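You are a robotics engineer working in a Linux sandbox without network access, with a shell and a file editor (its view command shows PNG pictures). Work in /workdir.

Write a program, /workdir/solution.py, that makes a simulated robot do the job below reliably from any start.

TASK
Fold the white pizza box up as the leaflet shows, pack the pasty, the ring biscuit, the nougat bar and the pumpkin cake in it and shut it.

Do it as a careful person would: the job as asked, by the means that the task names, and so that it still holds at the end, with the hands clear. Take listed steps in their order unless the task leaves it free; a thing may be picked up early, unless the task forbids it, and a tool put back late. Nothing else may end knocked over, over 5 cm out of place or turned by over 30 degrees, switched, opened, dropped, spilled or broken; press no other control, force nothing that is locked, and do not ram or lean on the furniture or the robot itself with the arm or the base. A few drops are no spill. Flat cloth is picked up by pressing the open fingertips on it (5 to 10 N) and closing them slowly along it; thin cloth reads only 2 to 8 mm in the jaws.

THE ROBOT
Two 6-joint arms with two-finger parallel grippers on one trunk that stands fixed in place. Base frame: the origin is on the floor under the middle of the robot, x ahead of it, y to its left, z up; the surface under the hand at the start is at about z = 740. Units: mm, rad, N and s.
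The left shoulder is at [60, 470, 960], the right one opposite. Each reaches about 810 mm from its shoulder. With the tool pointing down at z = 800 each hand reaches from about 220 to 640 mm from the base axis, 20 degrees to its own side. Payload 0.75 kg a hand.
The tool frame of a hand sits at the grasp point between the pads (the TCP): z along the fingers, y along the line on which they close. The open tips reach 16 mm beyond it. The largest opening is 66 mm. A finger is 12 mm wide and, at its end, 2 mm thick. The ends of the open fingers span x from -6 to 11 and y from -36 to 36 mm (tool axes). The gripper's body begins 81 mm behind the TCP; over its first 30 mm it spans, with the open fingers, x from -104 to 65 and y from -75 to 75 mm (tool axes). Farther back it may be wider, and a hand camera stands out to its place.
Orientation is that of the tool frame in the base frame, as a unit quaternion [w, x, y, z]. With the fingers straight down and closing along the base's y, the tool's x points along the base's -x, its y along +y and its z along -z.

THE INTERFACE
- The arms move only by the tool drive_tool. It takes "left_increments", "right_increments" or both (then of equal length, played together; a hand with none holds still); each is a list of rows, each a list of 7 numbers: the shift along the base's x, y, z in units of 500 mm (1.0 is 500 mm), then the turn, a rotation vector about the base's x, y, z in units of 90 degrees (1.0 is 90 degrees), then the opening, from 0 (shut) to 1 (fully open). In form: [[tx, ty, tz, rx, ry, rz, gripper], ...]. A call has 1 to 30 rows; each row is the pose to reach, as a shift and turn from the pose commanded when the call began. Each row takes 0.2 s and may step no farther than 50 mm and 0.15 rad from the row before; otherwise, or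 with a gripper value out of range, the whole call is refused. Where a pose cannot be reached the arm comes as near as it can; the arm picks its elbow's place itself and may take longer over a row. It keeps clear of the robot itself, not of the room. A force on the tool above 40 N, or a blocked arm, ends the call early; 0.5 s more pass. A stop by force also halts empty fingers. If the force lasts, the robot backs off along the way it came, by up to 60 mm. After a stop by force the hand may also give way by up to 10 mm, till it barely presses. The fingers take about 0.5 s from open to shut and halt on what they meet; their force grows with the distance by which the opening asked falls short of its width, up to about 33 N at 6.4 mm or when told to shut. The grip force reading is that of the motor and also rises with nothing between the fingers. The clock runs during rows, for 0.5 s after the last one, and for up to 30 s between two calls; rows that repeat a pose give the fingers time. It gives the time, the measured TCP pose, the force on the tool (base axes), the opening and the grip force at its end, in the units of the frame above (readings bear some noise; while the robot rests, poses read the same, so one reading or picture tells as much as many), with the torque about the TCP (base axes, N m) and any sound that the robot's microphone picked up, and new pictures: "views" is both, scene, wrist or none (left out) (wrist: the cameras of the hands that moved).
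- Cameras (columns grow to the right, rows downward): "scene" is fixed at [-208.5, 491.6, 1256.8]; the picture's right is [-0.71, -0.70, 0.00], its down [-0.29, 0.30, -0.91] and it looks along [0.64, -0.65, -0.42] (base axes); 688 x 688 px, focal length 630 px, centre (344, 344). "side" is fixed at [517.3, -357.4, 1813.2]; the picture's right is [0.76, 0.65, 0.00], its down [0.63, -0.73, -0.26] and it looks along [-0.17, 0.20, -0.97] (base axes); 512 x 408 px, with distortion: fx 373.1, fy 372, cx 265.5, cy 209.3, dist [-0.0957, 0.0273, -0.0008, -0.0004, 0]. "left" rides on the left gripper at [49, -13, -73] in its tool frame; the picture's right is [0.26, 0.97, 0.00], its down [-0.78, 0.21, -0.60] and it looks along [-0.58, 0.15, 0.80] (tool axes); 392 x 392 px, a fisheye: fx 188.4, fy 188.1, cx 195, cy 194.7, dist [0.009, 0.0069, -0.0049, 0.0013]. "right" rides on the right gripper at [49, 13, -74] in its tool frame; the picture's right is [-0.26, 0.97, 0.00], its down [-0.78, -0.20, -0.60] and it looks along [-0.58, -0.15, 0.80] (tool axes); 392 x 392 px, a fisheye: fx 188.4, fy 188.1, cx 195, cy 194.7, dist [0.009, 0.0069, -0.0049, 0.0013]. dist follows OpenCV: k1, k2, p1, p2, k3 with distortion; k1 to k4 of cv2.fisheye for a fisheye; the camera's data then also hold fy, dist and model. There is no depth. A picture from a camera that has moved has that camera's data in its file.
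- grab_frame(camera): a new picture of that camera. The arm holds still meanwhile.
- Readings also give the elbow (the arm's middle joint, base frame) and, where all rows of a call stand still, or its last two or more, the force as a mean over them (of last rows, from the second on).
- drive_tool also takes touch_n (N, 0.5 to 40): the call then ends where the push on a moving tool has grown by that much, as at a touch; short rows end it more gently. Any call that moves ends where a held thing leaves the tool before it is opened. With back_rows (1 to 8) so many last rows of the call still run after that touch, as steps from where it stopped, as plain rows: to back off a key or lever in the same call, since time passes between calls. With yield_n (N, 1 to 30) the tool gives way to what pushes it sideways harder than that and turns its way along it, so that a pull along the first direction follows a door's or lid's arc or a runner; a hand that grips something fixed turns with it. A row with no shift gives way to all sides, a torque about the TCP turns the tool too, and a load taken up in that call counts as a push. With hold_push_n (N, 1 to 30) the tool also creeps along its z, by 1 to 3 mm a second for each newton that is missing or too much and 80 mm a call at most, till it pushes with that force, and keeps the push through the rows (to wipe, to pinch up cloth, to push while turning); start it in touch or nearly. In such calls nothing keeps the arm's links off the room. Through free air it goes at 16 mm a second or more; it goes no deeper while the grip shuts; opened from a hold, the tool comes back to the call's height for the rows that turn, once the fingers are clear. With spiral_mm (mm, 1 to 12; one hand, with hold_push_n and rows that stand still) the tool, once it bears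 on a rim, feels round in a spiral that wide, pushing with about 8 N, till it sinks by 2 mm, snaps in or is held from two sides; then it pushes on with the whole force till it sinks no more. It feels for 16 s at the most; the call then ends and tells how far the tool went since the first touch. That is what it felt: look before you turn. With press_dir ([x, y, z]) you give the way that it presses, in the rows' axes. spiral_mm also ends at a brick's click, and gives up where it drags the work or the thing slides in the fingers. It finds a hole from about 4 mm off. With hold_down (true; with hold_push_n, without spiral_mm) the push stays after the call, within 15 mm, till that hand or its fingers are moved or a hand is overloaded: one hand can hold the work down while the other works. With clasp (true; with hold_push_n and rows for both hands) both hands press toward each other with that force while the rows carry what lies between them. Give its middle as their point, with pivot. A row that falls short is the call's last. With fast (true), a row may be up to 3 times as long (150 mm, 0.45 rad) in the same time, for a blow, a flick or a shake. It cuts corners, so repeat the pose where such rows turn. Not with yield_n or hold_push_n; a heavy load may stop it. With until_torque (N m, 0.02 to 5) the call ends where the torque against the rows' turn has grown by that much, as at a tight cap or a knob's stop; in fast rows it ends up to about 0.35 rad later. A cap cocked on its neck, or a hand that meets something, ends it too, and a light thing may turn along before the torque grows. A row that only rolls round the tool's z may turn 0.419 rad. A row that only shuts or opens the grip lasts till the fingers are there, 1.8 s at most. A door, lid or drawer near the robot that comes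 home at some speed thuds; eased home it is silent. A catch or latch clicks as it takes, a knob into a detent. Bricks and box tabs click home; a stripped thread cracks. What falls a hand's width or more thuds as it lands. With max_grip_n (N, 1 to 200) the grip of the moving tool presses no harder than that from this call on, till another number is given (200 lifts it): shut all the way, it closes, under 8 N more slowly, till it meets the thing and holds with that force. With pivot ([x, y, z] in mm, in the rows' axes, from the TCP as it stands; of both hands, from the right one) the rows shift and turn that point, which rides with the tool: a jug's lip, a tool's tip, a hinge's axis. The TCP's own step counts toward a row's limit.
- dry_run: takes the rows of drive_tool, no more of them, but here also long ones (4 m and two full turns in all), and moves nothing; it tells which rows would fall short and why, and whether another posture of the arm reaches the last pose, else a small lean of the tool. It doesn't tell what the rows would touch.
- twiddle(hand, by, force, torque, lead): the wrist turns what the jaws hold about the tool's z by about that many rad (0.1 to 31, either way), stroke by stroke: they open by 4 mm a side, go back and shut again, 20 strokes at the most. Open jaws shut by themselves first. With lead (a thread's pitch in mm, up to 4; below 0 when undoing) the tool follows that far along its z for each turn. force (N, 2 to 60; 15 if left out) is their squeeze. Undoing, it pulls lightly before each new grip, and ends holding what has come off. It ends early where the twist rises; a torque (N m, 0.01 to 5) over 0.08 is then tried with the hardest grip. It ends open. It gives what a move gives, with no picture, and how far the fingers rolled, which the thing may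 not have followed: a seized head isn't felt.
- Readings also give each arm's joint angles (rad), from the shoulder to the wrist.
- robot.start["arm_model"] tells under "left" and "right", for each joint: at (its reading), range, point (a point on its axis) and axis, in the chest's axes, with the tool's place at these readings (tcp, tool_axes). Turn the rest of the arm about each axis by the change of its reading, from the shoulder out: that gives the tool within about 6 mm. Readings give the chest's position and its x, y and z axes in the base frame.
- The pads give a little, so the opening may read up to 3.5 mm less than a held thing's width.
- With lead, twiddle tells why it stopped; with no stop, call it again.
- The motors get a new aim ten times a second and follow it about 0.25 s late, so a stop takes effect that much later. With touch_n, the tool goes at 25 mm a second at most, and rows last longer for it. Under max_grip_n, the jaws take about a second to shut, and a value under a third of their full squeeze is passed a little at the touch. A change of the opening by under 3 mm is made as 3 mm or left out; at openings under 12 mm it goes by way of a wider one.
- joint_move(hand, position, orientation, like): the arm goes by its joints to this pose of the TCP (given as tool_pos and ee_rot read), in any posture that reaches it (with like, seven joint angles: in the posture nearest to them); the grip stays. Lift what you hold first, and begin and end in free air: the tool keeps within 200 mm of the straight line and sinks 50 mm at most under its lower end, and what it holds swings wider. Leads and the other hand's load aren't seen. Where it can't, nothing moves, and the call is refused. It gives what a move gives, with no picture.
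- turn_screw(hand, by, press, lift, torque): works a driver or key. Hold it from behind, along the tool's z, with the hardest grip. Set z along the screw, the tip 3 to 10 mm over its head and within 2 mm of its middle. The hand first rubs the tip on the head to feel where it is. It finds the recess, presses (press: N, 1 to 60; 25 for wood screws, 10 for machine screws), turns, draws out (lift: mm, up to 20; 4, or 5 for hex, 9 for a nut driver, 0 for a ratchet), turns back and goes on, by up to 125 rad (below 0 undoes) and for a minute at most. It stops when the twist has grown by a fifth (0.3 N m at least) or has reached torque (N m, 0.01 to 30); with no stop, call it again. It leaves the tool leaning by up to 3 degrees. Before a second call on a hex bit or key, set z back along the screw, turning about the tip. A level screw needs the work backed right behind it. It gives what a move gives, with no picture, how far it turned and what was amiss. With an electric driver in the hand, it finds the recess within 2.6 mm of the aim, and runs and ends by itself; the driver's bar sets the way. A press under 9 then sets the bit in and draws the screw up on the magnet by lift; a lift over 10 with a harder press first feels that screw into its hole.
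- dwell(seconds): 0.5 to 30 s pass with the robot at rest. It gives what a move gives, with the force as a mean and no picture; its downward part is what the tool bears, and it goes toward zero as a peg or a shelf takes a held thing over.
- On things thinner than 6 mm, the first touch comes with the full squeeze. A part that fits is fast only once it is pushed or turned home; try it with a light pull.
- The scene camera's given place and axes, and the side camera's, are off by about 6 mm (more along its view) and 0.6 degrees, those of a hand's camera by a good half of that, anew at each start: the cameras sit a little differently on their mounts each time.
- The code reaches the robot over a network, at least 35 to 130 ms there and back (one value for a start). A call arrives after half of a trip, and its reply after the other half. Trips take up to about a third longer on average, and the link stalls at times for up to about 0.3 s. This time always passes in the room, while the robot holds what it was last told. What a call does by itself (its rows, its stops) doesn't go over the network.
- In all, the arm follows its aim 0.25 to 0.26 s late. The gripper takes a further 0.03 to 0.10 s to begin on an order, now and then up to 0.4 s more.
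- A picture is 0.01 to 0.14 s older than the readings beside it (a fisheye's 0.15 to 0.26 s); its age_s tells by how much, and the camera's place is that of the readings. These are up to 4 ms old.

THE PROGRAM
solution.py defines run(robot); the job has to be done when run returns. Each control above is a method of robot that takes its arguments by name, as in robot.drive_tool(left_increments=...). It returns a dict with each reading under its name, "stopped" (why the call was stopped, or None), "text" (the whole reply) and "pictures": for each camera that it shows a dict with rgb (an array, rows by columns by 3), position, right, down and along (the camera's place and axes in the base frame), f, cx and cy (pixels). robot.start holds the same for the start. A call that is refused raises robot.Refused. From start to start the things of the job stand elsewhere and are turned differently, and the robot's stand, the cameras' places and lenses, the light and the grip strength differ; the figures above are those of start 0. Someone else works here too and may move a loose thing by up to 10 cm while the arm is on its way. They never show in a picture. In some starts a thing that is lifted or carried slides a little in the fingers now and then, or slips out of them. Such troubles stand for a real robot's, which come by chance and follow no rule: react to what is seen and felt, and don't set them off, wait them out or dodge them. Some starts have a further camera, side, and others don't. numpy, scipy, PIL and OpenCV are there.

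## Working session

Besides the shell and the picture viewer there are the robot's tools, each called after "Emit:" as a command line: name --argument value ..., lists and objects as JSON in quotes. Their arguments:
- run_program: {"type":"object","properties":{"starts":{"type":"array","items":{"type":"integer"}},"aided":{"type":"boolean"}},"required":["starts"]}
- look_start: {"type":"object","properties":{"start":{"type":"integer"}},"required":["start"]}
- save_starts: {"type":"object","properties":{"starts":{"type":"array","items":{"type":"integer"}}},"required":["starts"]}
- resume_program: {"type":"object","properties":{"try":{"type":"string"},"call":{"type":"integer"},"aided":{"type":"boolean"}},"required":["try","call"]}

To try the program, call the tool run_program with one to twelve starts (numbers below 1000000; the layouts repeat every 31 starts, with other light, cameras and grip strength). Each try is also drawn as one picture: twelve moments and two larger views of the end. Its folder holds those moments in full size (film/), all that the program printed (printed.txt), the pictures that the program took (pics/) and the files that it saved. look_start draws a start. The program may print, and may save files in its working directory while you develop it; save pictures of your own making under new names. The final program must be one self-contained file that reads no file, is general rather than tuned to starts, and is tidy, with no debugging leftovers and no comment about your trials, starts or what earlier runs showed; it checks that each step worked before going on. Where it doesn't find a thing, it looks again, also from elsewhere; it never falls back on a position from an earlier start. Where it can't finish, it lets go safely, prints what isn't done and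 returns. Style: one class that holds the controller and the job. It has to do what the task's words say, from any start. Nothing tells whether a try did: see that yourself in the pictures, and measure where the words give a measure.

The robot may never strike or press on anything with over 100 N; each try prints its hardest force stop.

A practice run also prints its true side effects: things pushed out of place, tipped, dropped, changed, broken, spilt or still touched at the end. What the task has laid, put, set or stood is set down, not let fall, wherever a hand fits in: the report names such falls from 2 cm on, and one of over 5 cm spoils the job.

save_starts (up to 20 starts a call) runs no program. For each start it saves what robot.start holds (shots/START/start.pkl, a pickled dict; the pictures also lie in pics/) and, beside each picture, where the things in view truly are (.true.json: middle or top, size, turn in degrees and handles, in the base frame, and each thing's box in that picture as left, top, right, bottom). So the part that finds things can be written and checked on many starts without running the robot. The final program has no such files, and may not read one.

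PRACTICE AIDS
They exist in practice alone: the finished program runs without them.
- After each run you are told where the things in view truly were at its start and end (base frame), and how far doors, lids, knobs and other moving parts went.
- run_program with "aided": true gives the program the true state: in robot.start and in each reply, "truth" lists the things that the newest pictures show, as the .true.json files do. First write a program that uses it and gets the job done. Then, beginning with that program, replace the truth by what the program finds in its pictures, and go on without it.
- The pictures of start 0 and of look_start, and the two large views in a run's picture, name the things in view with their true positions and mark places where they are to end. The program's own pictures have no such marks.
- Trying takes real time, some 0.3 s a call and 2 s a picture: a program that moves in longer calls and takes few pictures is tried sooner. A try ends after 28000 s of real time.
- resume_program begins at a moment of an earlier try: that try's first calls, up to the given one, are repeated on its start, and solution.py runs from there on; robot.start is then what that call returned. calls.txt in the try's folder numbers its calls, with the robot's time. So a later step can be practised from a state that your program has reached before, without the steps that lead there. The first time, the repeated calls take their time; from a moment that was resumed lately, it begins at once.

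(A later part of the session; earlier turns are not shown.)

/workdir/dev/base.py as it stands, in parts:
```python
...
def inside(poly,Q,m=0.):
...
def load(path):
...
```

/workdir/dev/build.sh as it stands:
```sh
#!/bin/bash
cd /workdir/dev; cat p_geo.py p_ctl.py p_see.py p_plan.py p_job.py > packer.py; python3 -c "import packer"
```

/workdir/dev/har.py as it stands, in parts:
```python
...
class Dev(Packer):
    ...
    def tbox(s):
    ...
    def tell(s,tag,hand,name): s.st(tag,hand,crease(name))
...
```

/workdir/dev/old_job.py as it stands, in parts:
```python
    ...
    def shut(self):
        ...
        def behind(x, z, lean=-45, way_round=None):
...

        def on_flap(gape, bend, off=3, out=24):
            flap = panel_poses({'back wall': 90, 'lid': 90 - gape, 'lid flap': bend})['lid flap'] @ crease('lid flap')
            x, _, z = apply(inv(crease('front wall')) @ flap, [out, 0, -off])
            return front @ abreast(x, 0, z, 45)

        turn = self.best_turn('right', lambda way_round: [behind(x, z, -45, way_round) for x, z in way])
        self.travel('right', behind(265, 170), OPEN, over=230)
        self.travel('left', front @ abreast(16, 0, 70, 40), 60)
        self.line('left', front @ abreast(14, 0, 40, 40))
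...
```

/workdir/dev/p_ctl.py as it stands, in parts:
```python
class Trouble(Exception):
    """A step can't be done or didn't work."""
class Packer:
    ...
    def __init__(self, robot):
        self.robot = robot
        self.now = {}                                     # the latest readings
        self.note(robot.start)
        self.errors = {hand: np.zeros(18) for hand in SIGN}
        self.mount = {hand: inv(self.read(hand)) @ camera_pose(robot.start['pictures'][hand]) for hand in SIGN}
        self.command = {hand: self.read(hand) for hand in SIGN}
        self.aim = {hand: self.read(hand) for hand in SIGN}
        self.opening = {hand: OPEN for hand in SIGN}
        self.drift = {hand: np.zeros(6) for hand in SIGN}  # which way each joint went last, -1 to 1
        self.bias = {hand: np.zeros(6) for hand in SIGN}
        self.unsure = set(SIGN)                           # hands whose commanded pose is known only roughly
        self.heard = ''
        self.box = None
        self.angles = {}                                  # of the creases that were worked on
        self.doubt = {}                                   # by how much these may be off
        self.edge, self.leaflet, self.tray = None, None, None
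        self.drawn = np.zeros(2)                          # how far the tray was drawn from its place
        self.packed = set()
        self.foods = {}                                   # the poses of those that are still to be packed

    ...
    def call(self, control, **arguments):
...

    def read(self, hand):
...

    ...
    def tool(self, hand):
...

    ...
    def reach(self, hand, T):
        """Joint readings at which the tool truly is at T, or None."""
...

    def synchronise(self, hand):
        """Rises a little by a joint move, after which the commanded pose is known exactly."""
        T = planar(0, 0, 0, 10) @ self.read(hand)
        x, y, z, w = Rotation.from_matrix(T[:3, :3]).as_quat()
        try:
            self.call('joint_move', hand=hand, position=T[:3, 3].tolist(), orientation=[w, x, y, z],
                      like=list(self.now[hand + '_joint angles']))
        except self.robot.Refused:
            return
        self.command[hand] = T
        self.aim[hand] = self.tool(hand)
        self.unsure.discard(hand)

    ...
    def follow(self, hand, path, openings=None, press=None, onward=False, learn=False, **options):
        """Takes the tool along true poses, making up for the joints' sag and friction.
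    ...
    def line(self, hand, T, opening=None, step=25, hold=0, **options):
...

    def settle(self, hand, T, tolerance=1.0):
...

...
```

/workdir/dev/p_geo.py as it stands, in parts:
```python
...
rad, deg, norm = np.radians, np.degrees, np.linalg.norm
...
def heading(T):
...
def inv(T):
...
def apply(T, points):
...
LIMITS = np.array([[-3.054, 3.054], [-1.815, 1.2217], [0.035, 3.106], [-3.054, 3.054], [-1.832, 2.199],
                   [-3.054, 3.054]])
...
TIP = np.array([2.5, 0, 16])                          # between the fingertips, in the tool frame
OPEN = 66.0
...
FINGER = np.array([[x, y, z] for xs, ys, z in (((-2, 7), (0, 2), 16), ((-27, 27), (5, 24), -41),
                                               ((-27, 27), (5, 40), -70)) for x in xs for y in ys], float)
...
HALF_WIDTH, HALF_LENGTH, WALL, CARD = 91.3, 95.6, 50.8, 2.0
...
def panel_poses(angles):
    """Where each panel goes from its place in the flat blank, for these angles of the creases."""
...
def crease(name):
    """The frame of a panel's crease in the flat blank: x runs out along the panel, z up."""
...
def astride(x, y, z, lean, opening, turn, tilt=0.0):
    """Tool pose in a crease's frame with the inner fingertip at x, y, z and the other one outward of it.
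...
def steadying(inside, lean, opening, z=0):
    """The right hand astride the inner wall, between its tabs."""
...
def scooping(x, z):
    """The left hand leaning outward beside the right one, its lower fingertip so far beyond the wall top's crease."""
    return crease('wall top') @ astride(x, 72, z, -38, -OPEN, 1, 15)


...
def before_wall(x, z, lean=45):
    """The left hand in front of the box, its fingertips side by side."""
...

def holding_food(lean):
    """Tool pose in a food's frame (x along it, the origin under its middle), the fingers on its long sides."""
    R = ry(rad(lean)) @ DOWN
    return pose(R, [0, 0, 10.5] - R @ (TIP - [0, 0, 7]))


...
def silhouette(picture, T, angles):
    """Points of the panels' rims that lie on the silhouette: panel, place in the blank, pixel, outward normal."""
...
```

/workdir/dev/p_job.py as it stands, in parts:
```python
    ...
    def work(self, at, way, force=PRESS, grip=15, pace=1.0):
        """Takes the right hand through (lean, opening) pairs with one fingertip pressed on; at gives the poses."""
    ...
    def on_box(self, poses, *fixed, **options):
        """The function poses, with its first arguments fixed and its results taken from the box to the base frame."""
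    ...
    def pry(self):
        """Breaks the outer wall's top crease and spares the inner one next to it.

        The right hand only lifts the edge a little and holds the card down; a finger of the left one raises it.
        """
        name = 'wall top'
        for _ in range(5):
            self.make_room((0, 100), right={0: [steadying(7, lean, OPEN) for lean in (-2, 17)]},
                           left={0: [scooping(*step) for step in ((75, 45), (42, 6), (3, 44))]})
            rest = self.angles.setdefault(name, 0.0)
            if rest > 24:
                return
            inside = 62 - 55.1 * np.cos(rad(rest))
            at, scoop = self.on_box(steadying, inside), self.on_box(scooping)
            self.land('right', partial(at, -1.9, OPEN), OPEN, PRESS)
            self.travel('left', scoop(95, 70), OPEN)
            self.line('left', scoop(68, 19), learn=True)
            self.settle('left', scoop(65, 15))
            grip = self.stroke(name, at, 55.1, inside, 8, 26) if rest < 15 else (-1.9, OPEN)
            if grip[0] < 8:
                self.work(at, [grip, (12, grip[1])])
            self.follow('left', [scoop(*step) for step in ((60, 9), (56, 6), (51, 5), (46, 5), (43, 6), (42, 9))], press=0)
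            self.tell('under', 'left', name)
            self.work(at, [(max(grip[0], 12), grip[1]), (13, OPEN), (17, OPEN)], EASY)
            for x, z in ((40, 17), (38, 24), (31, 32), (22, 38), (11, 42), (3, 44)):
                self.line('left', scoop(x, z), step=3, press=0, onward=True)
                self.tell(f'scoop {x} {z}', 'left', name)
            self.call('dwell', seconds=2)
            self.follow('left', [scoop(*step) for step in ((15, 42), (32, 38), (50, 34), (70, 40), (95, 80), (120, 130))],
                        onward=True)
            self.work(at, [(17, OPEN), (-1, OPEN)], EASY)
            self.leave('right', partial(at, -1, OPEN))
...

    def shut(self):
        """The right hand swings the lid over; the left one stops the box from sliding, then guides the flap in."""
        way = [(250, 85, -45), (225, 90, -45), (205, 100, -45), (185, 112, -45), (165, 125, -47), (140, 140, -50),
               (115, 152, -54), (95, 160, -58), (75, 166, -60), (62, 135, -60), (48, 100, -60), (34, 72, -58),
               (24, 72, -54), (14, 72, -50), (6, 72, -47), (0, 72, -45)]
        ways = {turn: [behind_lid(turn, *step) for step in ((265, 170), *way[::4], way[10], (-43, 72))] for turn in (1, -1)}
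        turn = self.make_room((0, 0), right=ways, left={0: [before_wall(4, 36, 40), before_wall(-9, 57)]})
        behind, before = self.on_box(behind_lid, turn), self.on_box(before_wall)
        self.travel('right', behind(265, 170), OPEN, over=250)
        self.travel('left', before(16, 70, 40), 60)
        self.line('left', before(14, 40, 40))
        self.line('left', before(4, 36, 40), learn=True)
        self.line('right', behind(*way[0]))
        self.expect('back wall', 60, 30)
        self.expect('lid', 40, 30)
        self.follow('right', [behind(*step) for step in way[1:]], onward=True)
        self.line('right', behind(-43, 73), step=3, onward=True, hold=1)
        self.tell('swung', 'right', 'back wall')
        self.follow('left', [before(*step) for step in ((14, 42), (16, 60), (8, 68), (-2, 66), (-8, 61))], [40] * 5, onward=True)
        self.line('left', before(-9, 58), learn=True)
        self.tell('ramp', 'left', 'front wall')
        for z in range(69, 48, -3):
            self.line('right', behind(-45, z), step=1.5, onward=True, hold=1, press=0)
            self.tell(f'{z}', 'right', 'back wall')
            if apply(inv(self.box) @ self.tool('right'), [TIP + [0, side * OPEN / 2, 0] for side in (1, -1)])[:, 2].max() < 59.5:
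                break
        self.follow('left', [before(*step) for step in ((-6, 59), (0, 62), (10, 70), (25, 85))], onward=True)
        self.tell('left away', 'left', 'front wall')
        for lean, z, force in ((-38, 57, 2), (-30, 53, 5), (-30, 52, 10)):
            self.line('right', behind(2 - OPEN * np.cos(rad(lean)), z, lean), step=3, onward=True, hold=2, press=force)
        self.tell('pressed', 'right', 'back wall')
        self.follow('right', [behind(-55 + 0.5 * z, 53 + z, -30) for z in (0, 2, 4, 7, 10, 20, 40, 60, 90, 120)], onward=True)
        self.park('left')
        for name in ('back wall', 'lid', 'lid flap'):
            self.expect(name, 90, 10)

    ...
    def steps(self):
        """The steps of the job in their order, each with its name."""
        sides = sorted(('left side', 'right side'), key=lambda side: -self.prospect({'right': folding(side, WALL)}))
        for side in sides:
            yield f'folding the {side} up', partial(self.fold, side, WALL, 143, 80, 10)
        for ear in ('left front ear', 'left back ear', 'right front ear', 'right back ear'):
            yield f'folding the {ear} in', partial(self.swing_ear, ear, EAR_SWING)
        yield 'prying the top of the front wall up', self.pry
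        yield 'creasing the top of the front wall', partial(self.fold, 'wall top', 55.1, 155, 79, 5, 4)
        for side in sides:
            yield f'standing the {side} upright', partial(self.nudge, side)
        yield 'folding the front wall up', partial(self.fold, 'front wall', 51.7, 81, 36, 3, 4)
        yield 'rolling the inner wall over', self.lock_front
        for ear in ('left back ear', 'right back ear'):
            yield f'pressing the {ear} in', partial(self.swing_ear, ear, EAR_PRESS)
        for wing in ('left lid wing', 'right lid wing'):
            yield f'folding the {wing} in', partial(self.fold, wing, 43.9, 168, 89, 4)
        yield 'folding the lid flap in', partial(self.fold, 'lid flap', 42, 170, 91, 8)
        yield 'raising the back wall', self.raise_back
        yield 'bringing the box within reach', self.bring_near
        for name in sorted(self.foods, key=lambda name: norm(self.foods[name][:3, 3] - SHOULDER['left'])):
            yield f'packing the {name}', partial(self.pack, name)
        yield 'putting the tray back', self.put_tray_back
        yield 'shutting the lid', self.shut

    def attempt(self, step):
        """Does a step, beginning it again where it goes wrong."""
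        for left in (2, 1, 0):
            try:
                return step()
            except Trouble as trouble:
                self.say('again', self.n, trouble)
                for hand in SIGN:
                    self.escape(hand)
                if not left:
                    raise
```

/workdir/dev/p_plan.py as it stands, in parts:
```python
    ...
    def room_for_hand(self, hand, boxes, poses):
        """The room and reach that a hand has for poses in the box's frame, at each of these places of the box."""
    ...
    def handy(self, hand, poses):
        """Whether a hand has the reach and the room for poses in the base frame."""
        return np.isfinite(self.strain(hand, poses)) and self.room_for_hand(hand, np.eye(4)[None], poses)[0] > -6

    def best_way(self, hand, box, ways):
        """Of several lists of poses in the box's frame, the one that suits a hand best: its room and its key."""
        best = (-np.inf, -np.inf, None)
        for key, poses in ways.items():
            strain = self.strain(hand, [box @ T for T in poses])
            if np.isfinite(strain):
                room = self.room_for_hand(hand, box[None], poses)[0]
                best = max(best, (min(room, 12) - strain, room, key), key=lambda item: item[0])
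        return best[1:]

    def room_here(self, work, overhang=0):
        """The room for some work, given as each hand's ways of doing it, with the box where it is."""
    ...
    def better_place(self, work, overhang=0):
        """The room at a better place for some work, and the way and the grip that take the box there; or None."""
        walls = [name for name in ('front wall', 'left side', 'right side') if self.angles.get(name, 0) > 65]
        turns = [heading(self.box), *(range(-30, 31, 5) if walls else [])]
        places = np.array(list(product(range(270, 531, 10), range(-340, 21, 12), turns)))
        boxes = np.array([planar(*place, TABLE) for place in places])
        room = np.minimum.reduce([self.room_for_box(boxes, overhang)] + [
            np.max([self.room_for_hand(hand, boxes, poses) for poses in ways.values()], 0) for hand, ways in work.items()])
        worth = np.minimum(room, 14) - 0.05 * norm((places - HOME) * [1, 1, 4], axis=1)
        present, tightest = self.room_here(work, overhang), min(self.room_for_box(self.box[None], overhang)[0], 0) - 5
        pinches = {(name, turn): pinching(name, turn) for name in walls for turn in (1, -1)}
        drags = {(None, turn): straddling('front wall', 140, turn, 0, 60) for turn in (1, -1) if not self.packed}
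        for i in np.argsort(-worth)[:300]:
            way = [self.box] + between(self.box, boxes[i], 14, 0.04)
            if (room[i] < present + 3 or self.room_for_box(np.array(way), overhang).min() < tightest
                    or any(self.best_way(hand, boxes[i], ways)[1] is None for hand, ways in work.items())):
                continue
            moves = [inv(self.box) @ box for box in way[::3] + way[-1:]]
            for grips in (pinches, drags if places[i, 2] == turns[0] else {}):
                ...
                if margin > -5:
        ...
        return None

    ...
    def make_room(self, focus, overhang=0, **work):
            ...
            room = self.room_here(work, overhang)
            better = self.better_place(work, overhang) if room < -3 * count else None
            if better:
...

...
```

```bash
cd /workdir/dev; python3 - <<'E'
s=open('p_geo.py').read()
s=s.replace('''def holding_food(lean):''','''def on_flap(gape, bend, off=3, out=24):
    """The left fingertips on the outside of the flap, with the lid still open by so many degrees."""
    flap = panel_poses({'back wall': 90, 'lid': 90 - gape, 'lid flap': bend})['lid flap'] @ crease('lid flap')
    x, _, z = apply(inv(crease('front wall')) @ flap, [out, 0, -off])
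    return before_wall(x, z)


def holding_food(lean):''')
s=s.replace("astride(x, 72, z, -38, -OPEN, 1, 15)","astride(x, 72, z, -38, -OPEN, -1, 15)")
open('p_geo.py','w').write(s)

s=open('p_ctl.py').read()
s=s.replace('''    def synchronise(self, hand):''','''    def slack(self, hand, path):
        """How far the joints keep from their limits on a path that the arm can follow."""
        qs = np.array([self.reach(hand, T) for T in path])
        return min((qs - LIMITS[:, 0]).min(), (LIMITS[:, 1] - qs).min()) - 0.05

    def synchronise(self, hand):''')
s=s.replace("        self.heard = ''\n","        self.heard = ''\n        self.wary = 0                                     # more room to ask for, after a step went wrong\n")
open('p_ctl.py','w').write(s)

s=open('p_plan.py').read()
s=s.replace("        return np.isfinite(self.strain(hand, poses)) and self.room_for_hand(hand, np.eye(4)[None], poses)[0] > -6",
"        return self.best_way(hand, np.eye(4), {0: poses})[0] > -5")
s=s.replace('''            strain = self.strain(hand, [box @ T for T in poses])
            if np.isfinite(strain):
                room = self.room_for_hand(hand, box[None], poses)[0]
''','''            path = [box @ T for T in poses]
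            strain = self.strain(hand, path)
            if np.isfinite(strain):
                room = min(self.room_for_hand(hand, box[None], poses)[0], 200 * self.slack(hand, path) - 12)
''')
s=s.replace('''                    or any(self.best_way(hand, boxes[i], ways)[1] is None for hand, ways in work.items())):''',
'''                    or any(self.best_way(hand, boxes[i], ways)[0] < min(room[i] - 1, 10) for hand, ways in work.items())):''')
s=s.replace("if room < -3 * count else None","if room < self.wary - 3 * count - 4 * self.wary * (count > 0) else None") if False else s
s=s.replace("if room < -3 * count else None","if room < (-3 * count or self.wary) else None")
open('p_plan.py','w').write(s)

s=open('p_job.py').read()
s=s.replace("partial(self.fold, 'lid flap', 42, 170, 91, 8)","partial(self.fold, 'lid flap', 42, 118, 51)")
s=s.replace("[scooping(*step) for step in ((75, 45), (42, 6), (3, 44))]","[scooping(*step) for step in ((95, 70), (42, 6), (3, 44))]")
s=s.replace("left={0: [before_wall(4, 36, 40), before_wall(-9, 57)]})","left={0: [before_wall(4, 36, 40), on_flap(28, 55), on_flap(12, 104)]})")
s=s.replace("behind, before = self.on_box(behind_lid, turn), self.on_box(before_wall)","behind, before = self.on_box(behind_lid, turn), self.on_box(before_wall)")
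a=s.index("        self.line('right', behind(-43, 73)");b=s.index("        for lean, z, force in ((-38, 57, 2)")
s=s[:a]+'''        self.line('right', behind(-43, 73), step=3, onward=True, hold=1)
        self.tell('swung', 'right', 'back wall')
        self.tuck_flap(behind)
'''+s[b:]
s=s.replace("        self.tell('pressed', 'right', 'back wall')\n","        self.call('dwell', seconds=6)\n        self.tell('pressed', 'right', 'back wall')\n")
s=s.replace('''    def shut(self):''','''    def gape(self):
        """By how many degrees the lid is open, going by the right fingertip that lies on it."""
        tips = [TIP + [0, side * OPEN / 2, 0] for side in (1, -1)]
        _, y, z = max(apply(inv(self.box) @ self.tool('right'), tips), key=lambda tip: tip[2])
        return 1.07 * deg(np.arctan2(z - 54.2, y + HALF_LENGTH))

    def tuck_flap(self, behind):
        """The left hand bends the flap in and keeps it so, while the right one lowers the lid till the flap is inside."""
        before, flap = self.on_box(before_wall), self.on_box(on_flap)
        heights = iter(np.arange(71.5, 45, -1.5))

        def lower(gape):
            while self.gape() > gape:
                z = next(heights, None)
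                if z is None:
                    raise Trouble('the lid does not go down')
                self.line('right', behind(-45, z), step=1, onward=True, hold=1, press=0)
            return self.gape()

        gape = lower(26)
        self.follow('left', [before(*step) for step in ((15, 45), (30, 65), (36, 92), (30, 15 + 4.2 * gape))]
                    + [flap(gape, 52, 10)], [40] * 5, onward=True)
        self.settle('left', flap(gape, 52, 10))
        self.follow('left', [flap(gape, bend) for bend in (*range(56, 105, 6), 106, 106)], onward=True, press=0)
        self.tell(f'bent {gape:.0f}', 'left', 'front wall')
        while gape > 11.5:
            self.line('left', flap(gape, 106, 3, 27), step=3, onward=True, hold=1, press=0)
            gape = lower(gape - 1.5)
            self.tell(f'{gape:.0f}', 'left', 'front wall')
        self.follow('left', [before(*step) for step in ((-7, 64), (0, 66), (10, 72), (25, 85))], onward=True)
        self.tell('left away', 'left', 'front wall')

    def shut(self):''')
s=s.replace('''        for left in (2, 1, 0):
            try:
                return step()''','''        for left in (2, 1, 0):
            self.wary = 10 - 5 * left
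            try:
                return step()''')
open('p_job.py','w').write(s)
E
./build.sh; cat > t19.py <<'E'
from har import *
import pickle,glob
from scipy.spatial import cKDTree
class R: start={}; Refused=Exception
def solid(T,gap):
    P=[]
    for side in (1,-1):
        f=FINGER*[1,side,1]+[0,side*gap/2,0]; P.append(np.linspace(f[:-4],f[4:],12).reshape(-1,3))
    for lo,hi in (((-30,-75,-100),(30,75,-70)),((30,-25,-110),(65,25,-72)),((-104,-22,-128),(-30,22,-100)),((-45,-45,-220),(45,45,-100))):
        P.append(np.array(list(product(*[np.linspace(a,b,9) for a,b in zip(lo,hi)]))))
    return apply(T,np.vstack(P))
K=crease('wall top')
for tl in (1,-1):
  for lean in (-2,12,17):
    r=cKDTree(solid(steadying(7,lean,OPEN),66))
    print(tl,lean,[round(r.query(solid(K@astride(s[0],72,s[1],-38,-OPEN,tl,15),66))[0].min()) for s in ((95,70),(65,15),(42,6),(31,32),(3,44),(120,130))])
for run in sorted(glob.glob('../runs/094*')):
    run=run.split('/')[-1];S=pickle.load(open(f'../runs/{run}/states.pkl','rb')); ks=sorted(S)
    if len(ks)<7: continue
    c=Dev(R,(run,ks[6])); c.box=c.tbox();c.packed=set()
    w=dict(right={0: [steadying(7, lean, OPEN) for lean in (-2, 17)]},left={0: [scooping(*step) for step in ((95, 70), (42, 6), (3, 44))]})
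    t=time.time();b=c.better_place(w); print(run,c.box[:2,3],round(heading(c.box)),round(c.room_here(w),1),b and (round(b[0]),b[1][-1][:2,3],round(heading(b[1][-1]))),round(time.time()-t,1))
E
python3 t19.py; python3 t14.py 2>&1 | tail -15 | cut -c1-200
```

```text
1 -2 [32, 18, 2, 8, 4, 54]
1 12 [40, 32, 21, 17, 11, 65]
1 17 [43, 34, 28, 21, 15, 72]
-1 -2 [33, 17, 3, 1, 0, 49]
-1 12 [40, 29, 9, 23, 1, 65]
-1 17 [43, 31, 12, 25, 14, 72]
094_start1 [ 399.4 -217.3] -10 4.8 (16, array([ 390., -220.]), -10) 0.5
094_start22 [ 398.1 -195.6] 4 -inf (16, array([ 390., -220.]), -10) 0.4
094_start24 [ 395.1 -194.4] 4 -inf (15, array([ 420., -244.]), -5) 0.4
094_start30 [ 386.7 -252.1] -5 6.7 (20, array([ 400., -256.]), -10) 0.4
094_start5 [ 424.8 -287. ] -14 14.7 (20, array([ 430., -256.]), -5) 0.4
094_start7 [ 398.1 -252.4] 5 -8.7 (14, array([ 370., -268.]), -10) 0.4
094_start8 [ 397.4 -202.6] -17 -inf (16, array([ 390., -220.]), -10) 0.4
Traceback (most recent call last):
  File "/workdir/dev/t14.py", line 3, in <module>
    M=pickle.load(open('dev/maps.pkl','rb'))
                  ~~~~^^^^^^^^^^^^^^^^^^^^^
FileNotFoundError: [Errno 2] No such file or directory: 'dev/maps.pkl'
```

```bash
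cd /workdir/dev; sed -i 's/astride(x, 72, z, -38, -OPEN, -1, 15)/astride(x, 72, z, -38, -OPEN, -1, 18)/' p_geo.py; sed -i 's/(17, OPEN)/(19, OPEN)/g; s/for lean in (-2, 17)/for lean in (-2, 19)/' p_job.py; ./build.sh; cd ..; cat dev/t14.py; timeout 500 python3 dev/t14.py 2>&1 | tail -15 | cut -c1-250
```

```text
import sys,pickle,time; sys.path.insert(0,'/workdir/dev')
from packer import *
M=pickle.load(open('dev/maps.pkl','rb'))
class Done(Exception): pass
class S(Packer):
    def __init__(s,m):
        s.box,s.edge,s.leaflet,t=m;s.tray=t;s.leaflet=planar(999,0,0,TABLE) if s.leaflet is None else s.leaflet;s.angles={};s.doubt={};s.errors={h:np.zeros(18) for h in SIGN};s.out=[];s.drawn=np.zeros(2)
    def locate(s,f): pass
    def say(s,t): pass
    def slide(s,way,wall,turn): s.box=way[-1];s.out.append(f'>{s.box[0,3]:.0f},{s.box[1,3]:.0f},{heading(s.box):.0f}{(wall or "d")[0]}')
    def find_foods(s): pass
    def make_room(s,f,o=0,**w):
        try: super().make_room(f,o,**w)
        except Trouble: s.out.append('FAIL')
        s.out.append(f'{min(s.best_way(h,s.box,x)[0] for h,x in w.items()):.0f}');raise Done
after=[{'right side':85},{'left side':85},{'left front ear':87},{'left back ear':87},{'right back ear':87},{'right front ear':87},{'wall top':87},{},{},{'front wall':50},{'front wall':89,'inner wall':90,'left side':89,'right side':89},{},{},{'left lid wing':95},{'right lid wing':95},{'lid flap':60},{'back wall':26,'lid':10},{},{},{}]
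tags='Rs Ls Lf Lb Rb Rf A nR nL F roll pL pR Lw Rw P K pack tray shut'.split()
for k,m in M.items():
    s=S(m);t=time.time();s.find_food=None
    for (n,f),a,g in zip(s.steps(),after,tags):
        s.out.append((n[12].upper()+'s' if g in('Ls','Rs') else g)+':')
        try: f()
        except Done: pass
        s.angles.update({n[12:-3]:85} if 'side up' in n and 'fold' in n else a)
    print(k,' '.join(s.out).replace(': ',':'),f'{time.time()-t:.0f}s')
  File "/workdir/dev/t14.py", line 20, in <module>
    for (n,f),a,g in zip(s.steps(),after,tags):
                     ~~~^^^^^^^^^^^^^^^^^^^^^^
  File "/workdir/dev/packer.py", line 1568, in steps
    sides = sorted(('left side', 'right side'), key=lambda side: -self.prospect({'right': folding(side, WALL)}))
  File "/workdir/dev/packer.py", line 1568, in <lambda>
    sides = sorted(('left side', 'right side'), key=lambda side: -self.prospect({'right': folding(side, WALL)}))
                                                                  ~~~~~~~~~~~~~^^^^^^^^^^^^^^^^^^^^^^^^^^^^^^^^
  File "/workdir/dev/packer.py", line 1113, in prospect
    return min(max(room, (self.better_place(work, overhang) or [room])[0]), 8) + (room > 0)
                          ~~~~~~~~~~~~~~~~~^^^^^^^^^^^^^^^^
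  File "/workdir/dev/packer.py", line 1097, in better_place
    drags = {(None, turn): straddling('front wall', 140, turn, 0, 60) for turn in (1, -1) if not self.packed}
                                                                                                 ^^^^^^^^^^^
AttributeError: 'S' object has no attribute 'packed'. Did you mean: 'pack'?
```

```bash
cd /workdir/dev; cat > vis.py <<'E'
from har import *
import pickle,glob
def pairs(run):
    L=pickle.load(open(f'/workdir/runs/{run}/log.pkl','rb'));E=[e for e in L if 'tbox' in e and 'focus' in e]
    out=[];i=0
    while i<len(E):
        j=i+1
        while j<len(E) and E[j]['fresh'] is E[i]['fresh']: j+=1
        out.append(E[i:j]);i=j
    return out
def tang(e): return {n[16:]:t['now'] for n,t in e['truth'].items() if 'now' in t}
def draw(e,box,A):
    im=cv2.resize(np.ascontiguousarray(e['p']['rgb']),None,fx=1,fy=1)
    _,_,px,_=silhouette(e['p'],inv(e['cam'])@box,A)
    for x,y in px: im[int(y+.5),int(x+.5)]=(255,0,0)
    return im
if __name__=='__main__':
    P=pairs('094_start1');print(len(P))
    ims=[draw(P[i][0],P[i][0]['tbox'],tang(P[i][0])) for i in np.linspace(2,len(P)-1,12).astype(int)]
    cv2.imwrite('/tmp/m.png',np.vstack([np.hstack(ims[i:i+4]) for i in (0,4,8)])[...,::-1])
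E
python3 vis.py
```

```text
51
```

```bash
cd /workdir; python3 - <<'E'
s=open('dev/t14.py').read()
s=s.replace("s.drawn=np.zeros(2)","s.drawn=np.zeros(2);s.packed=set();s.wary=0;s.foods={};s.heard=''")
s=s.replace("{'right back ear':87},{'right front ear':87},{'wall top':87}","{'right back ear':87},{'right front ear':87},{'wall top':37},{'wall top':87}").replace("Rb Rf A","Rf Rb pry A")
s=s.replace("{'right side':85},{'left side':85}","{'right side':81},{'left side':81}").replace(":85}",":81}")
open('dev/t14.py','w').write(s)
E
timeout 500 python3 dev/t14.py 2>&1 | tail -12 | cut -c1-330
```

```text
Traceback (most recent call last):
  File "/workdir/dev/t14.py", line 22, in <module>
    try: f()
         ~^^
  File "/workdir/dev/packer.py", line 1487, in bring_near
    self.draw_tray((35, 50), 130)
    ~~~~~~~~~~~~~~^^^^^^^^^^^^^^^
  File "/workdir/dev/packer.py", line 1442, in draw_tray
    way = max(((SHOULDER['left'] - food[:3, 3])[:2] for food in self.foods.values()), key=norm)
ValueError: max() iterable argument is empty
```

View /tmp/m.png

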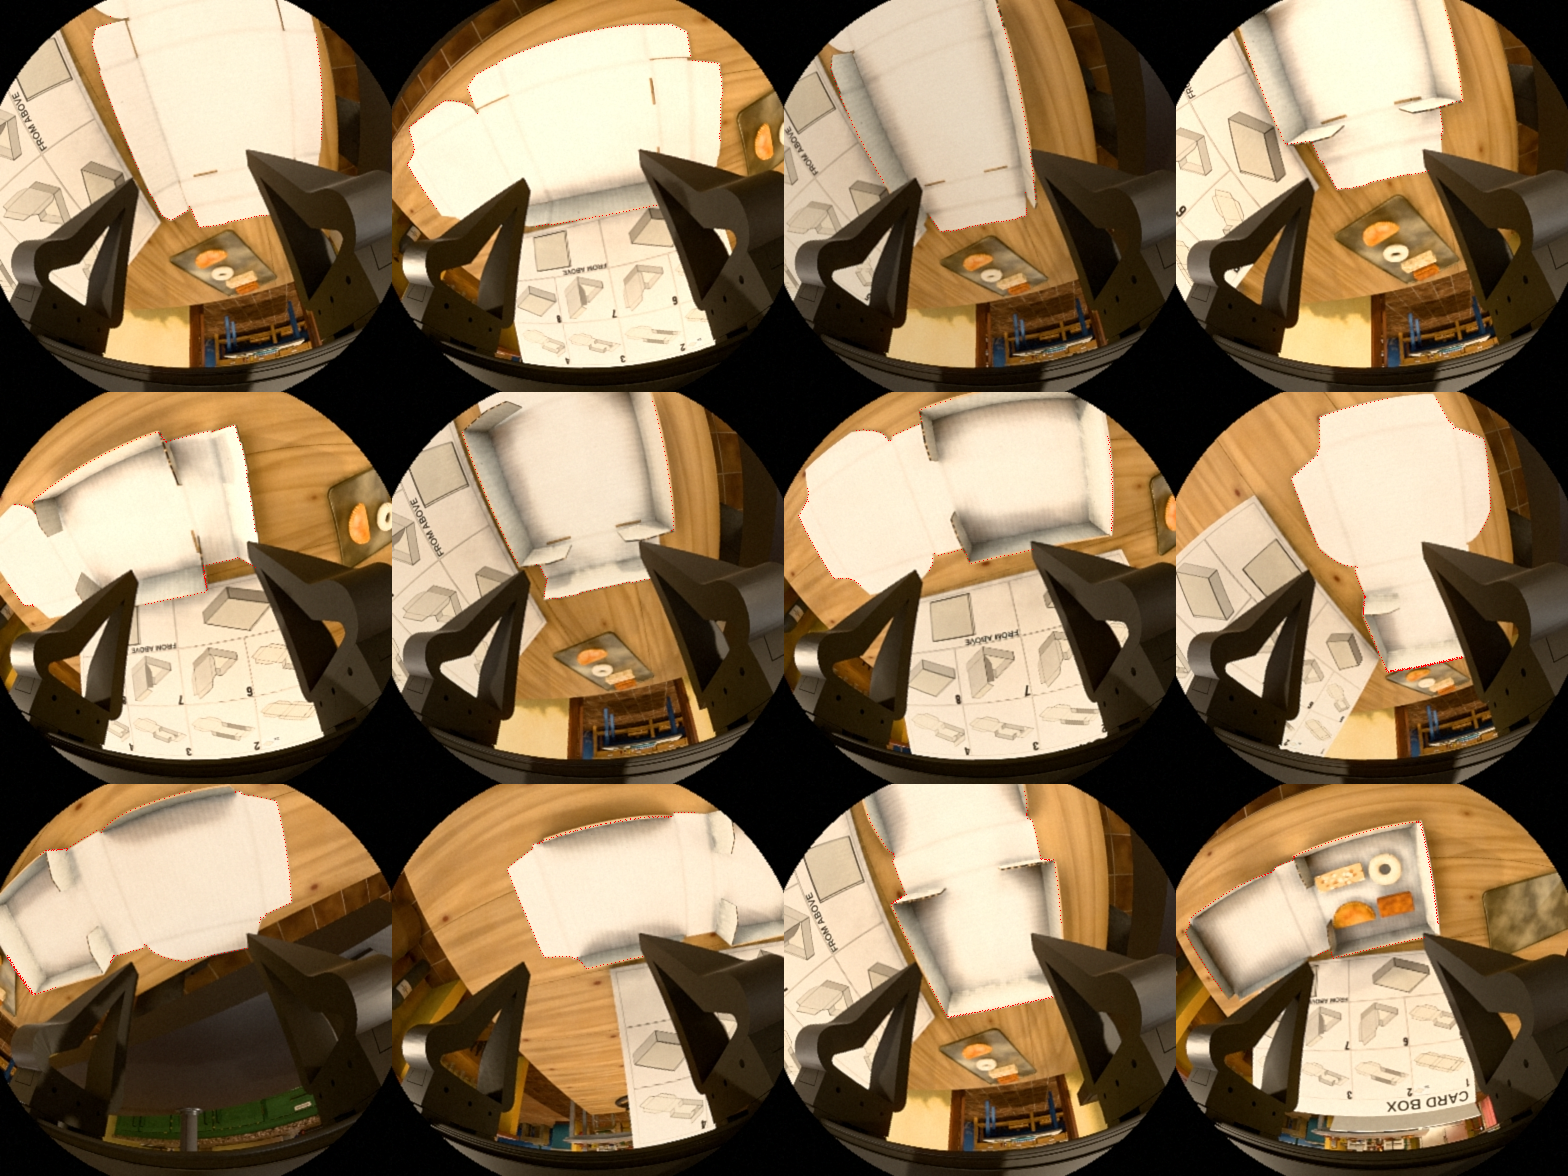

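```bash
cd /workdir; ls; wc -l dev/p_*.py dev/har.py; cat dev/build.sh
```

```text
dev
pics
runs
shots
solution.py
start0
  213 dev/p_ctl.py
  664 dev/p_geo.py
  454 dev/p_job.py
  113 dev/p_plan.py
  158 dev/p_see.py
   98 dev/har.py
 1700 total
#!/bin/bash
cd /workdir/dev; cat p_geo.py p_ctl.py p_see.py p_plan.py p_job.py > packer.py; python3 -c "import packer"
```

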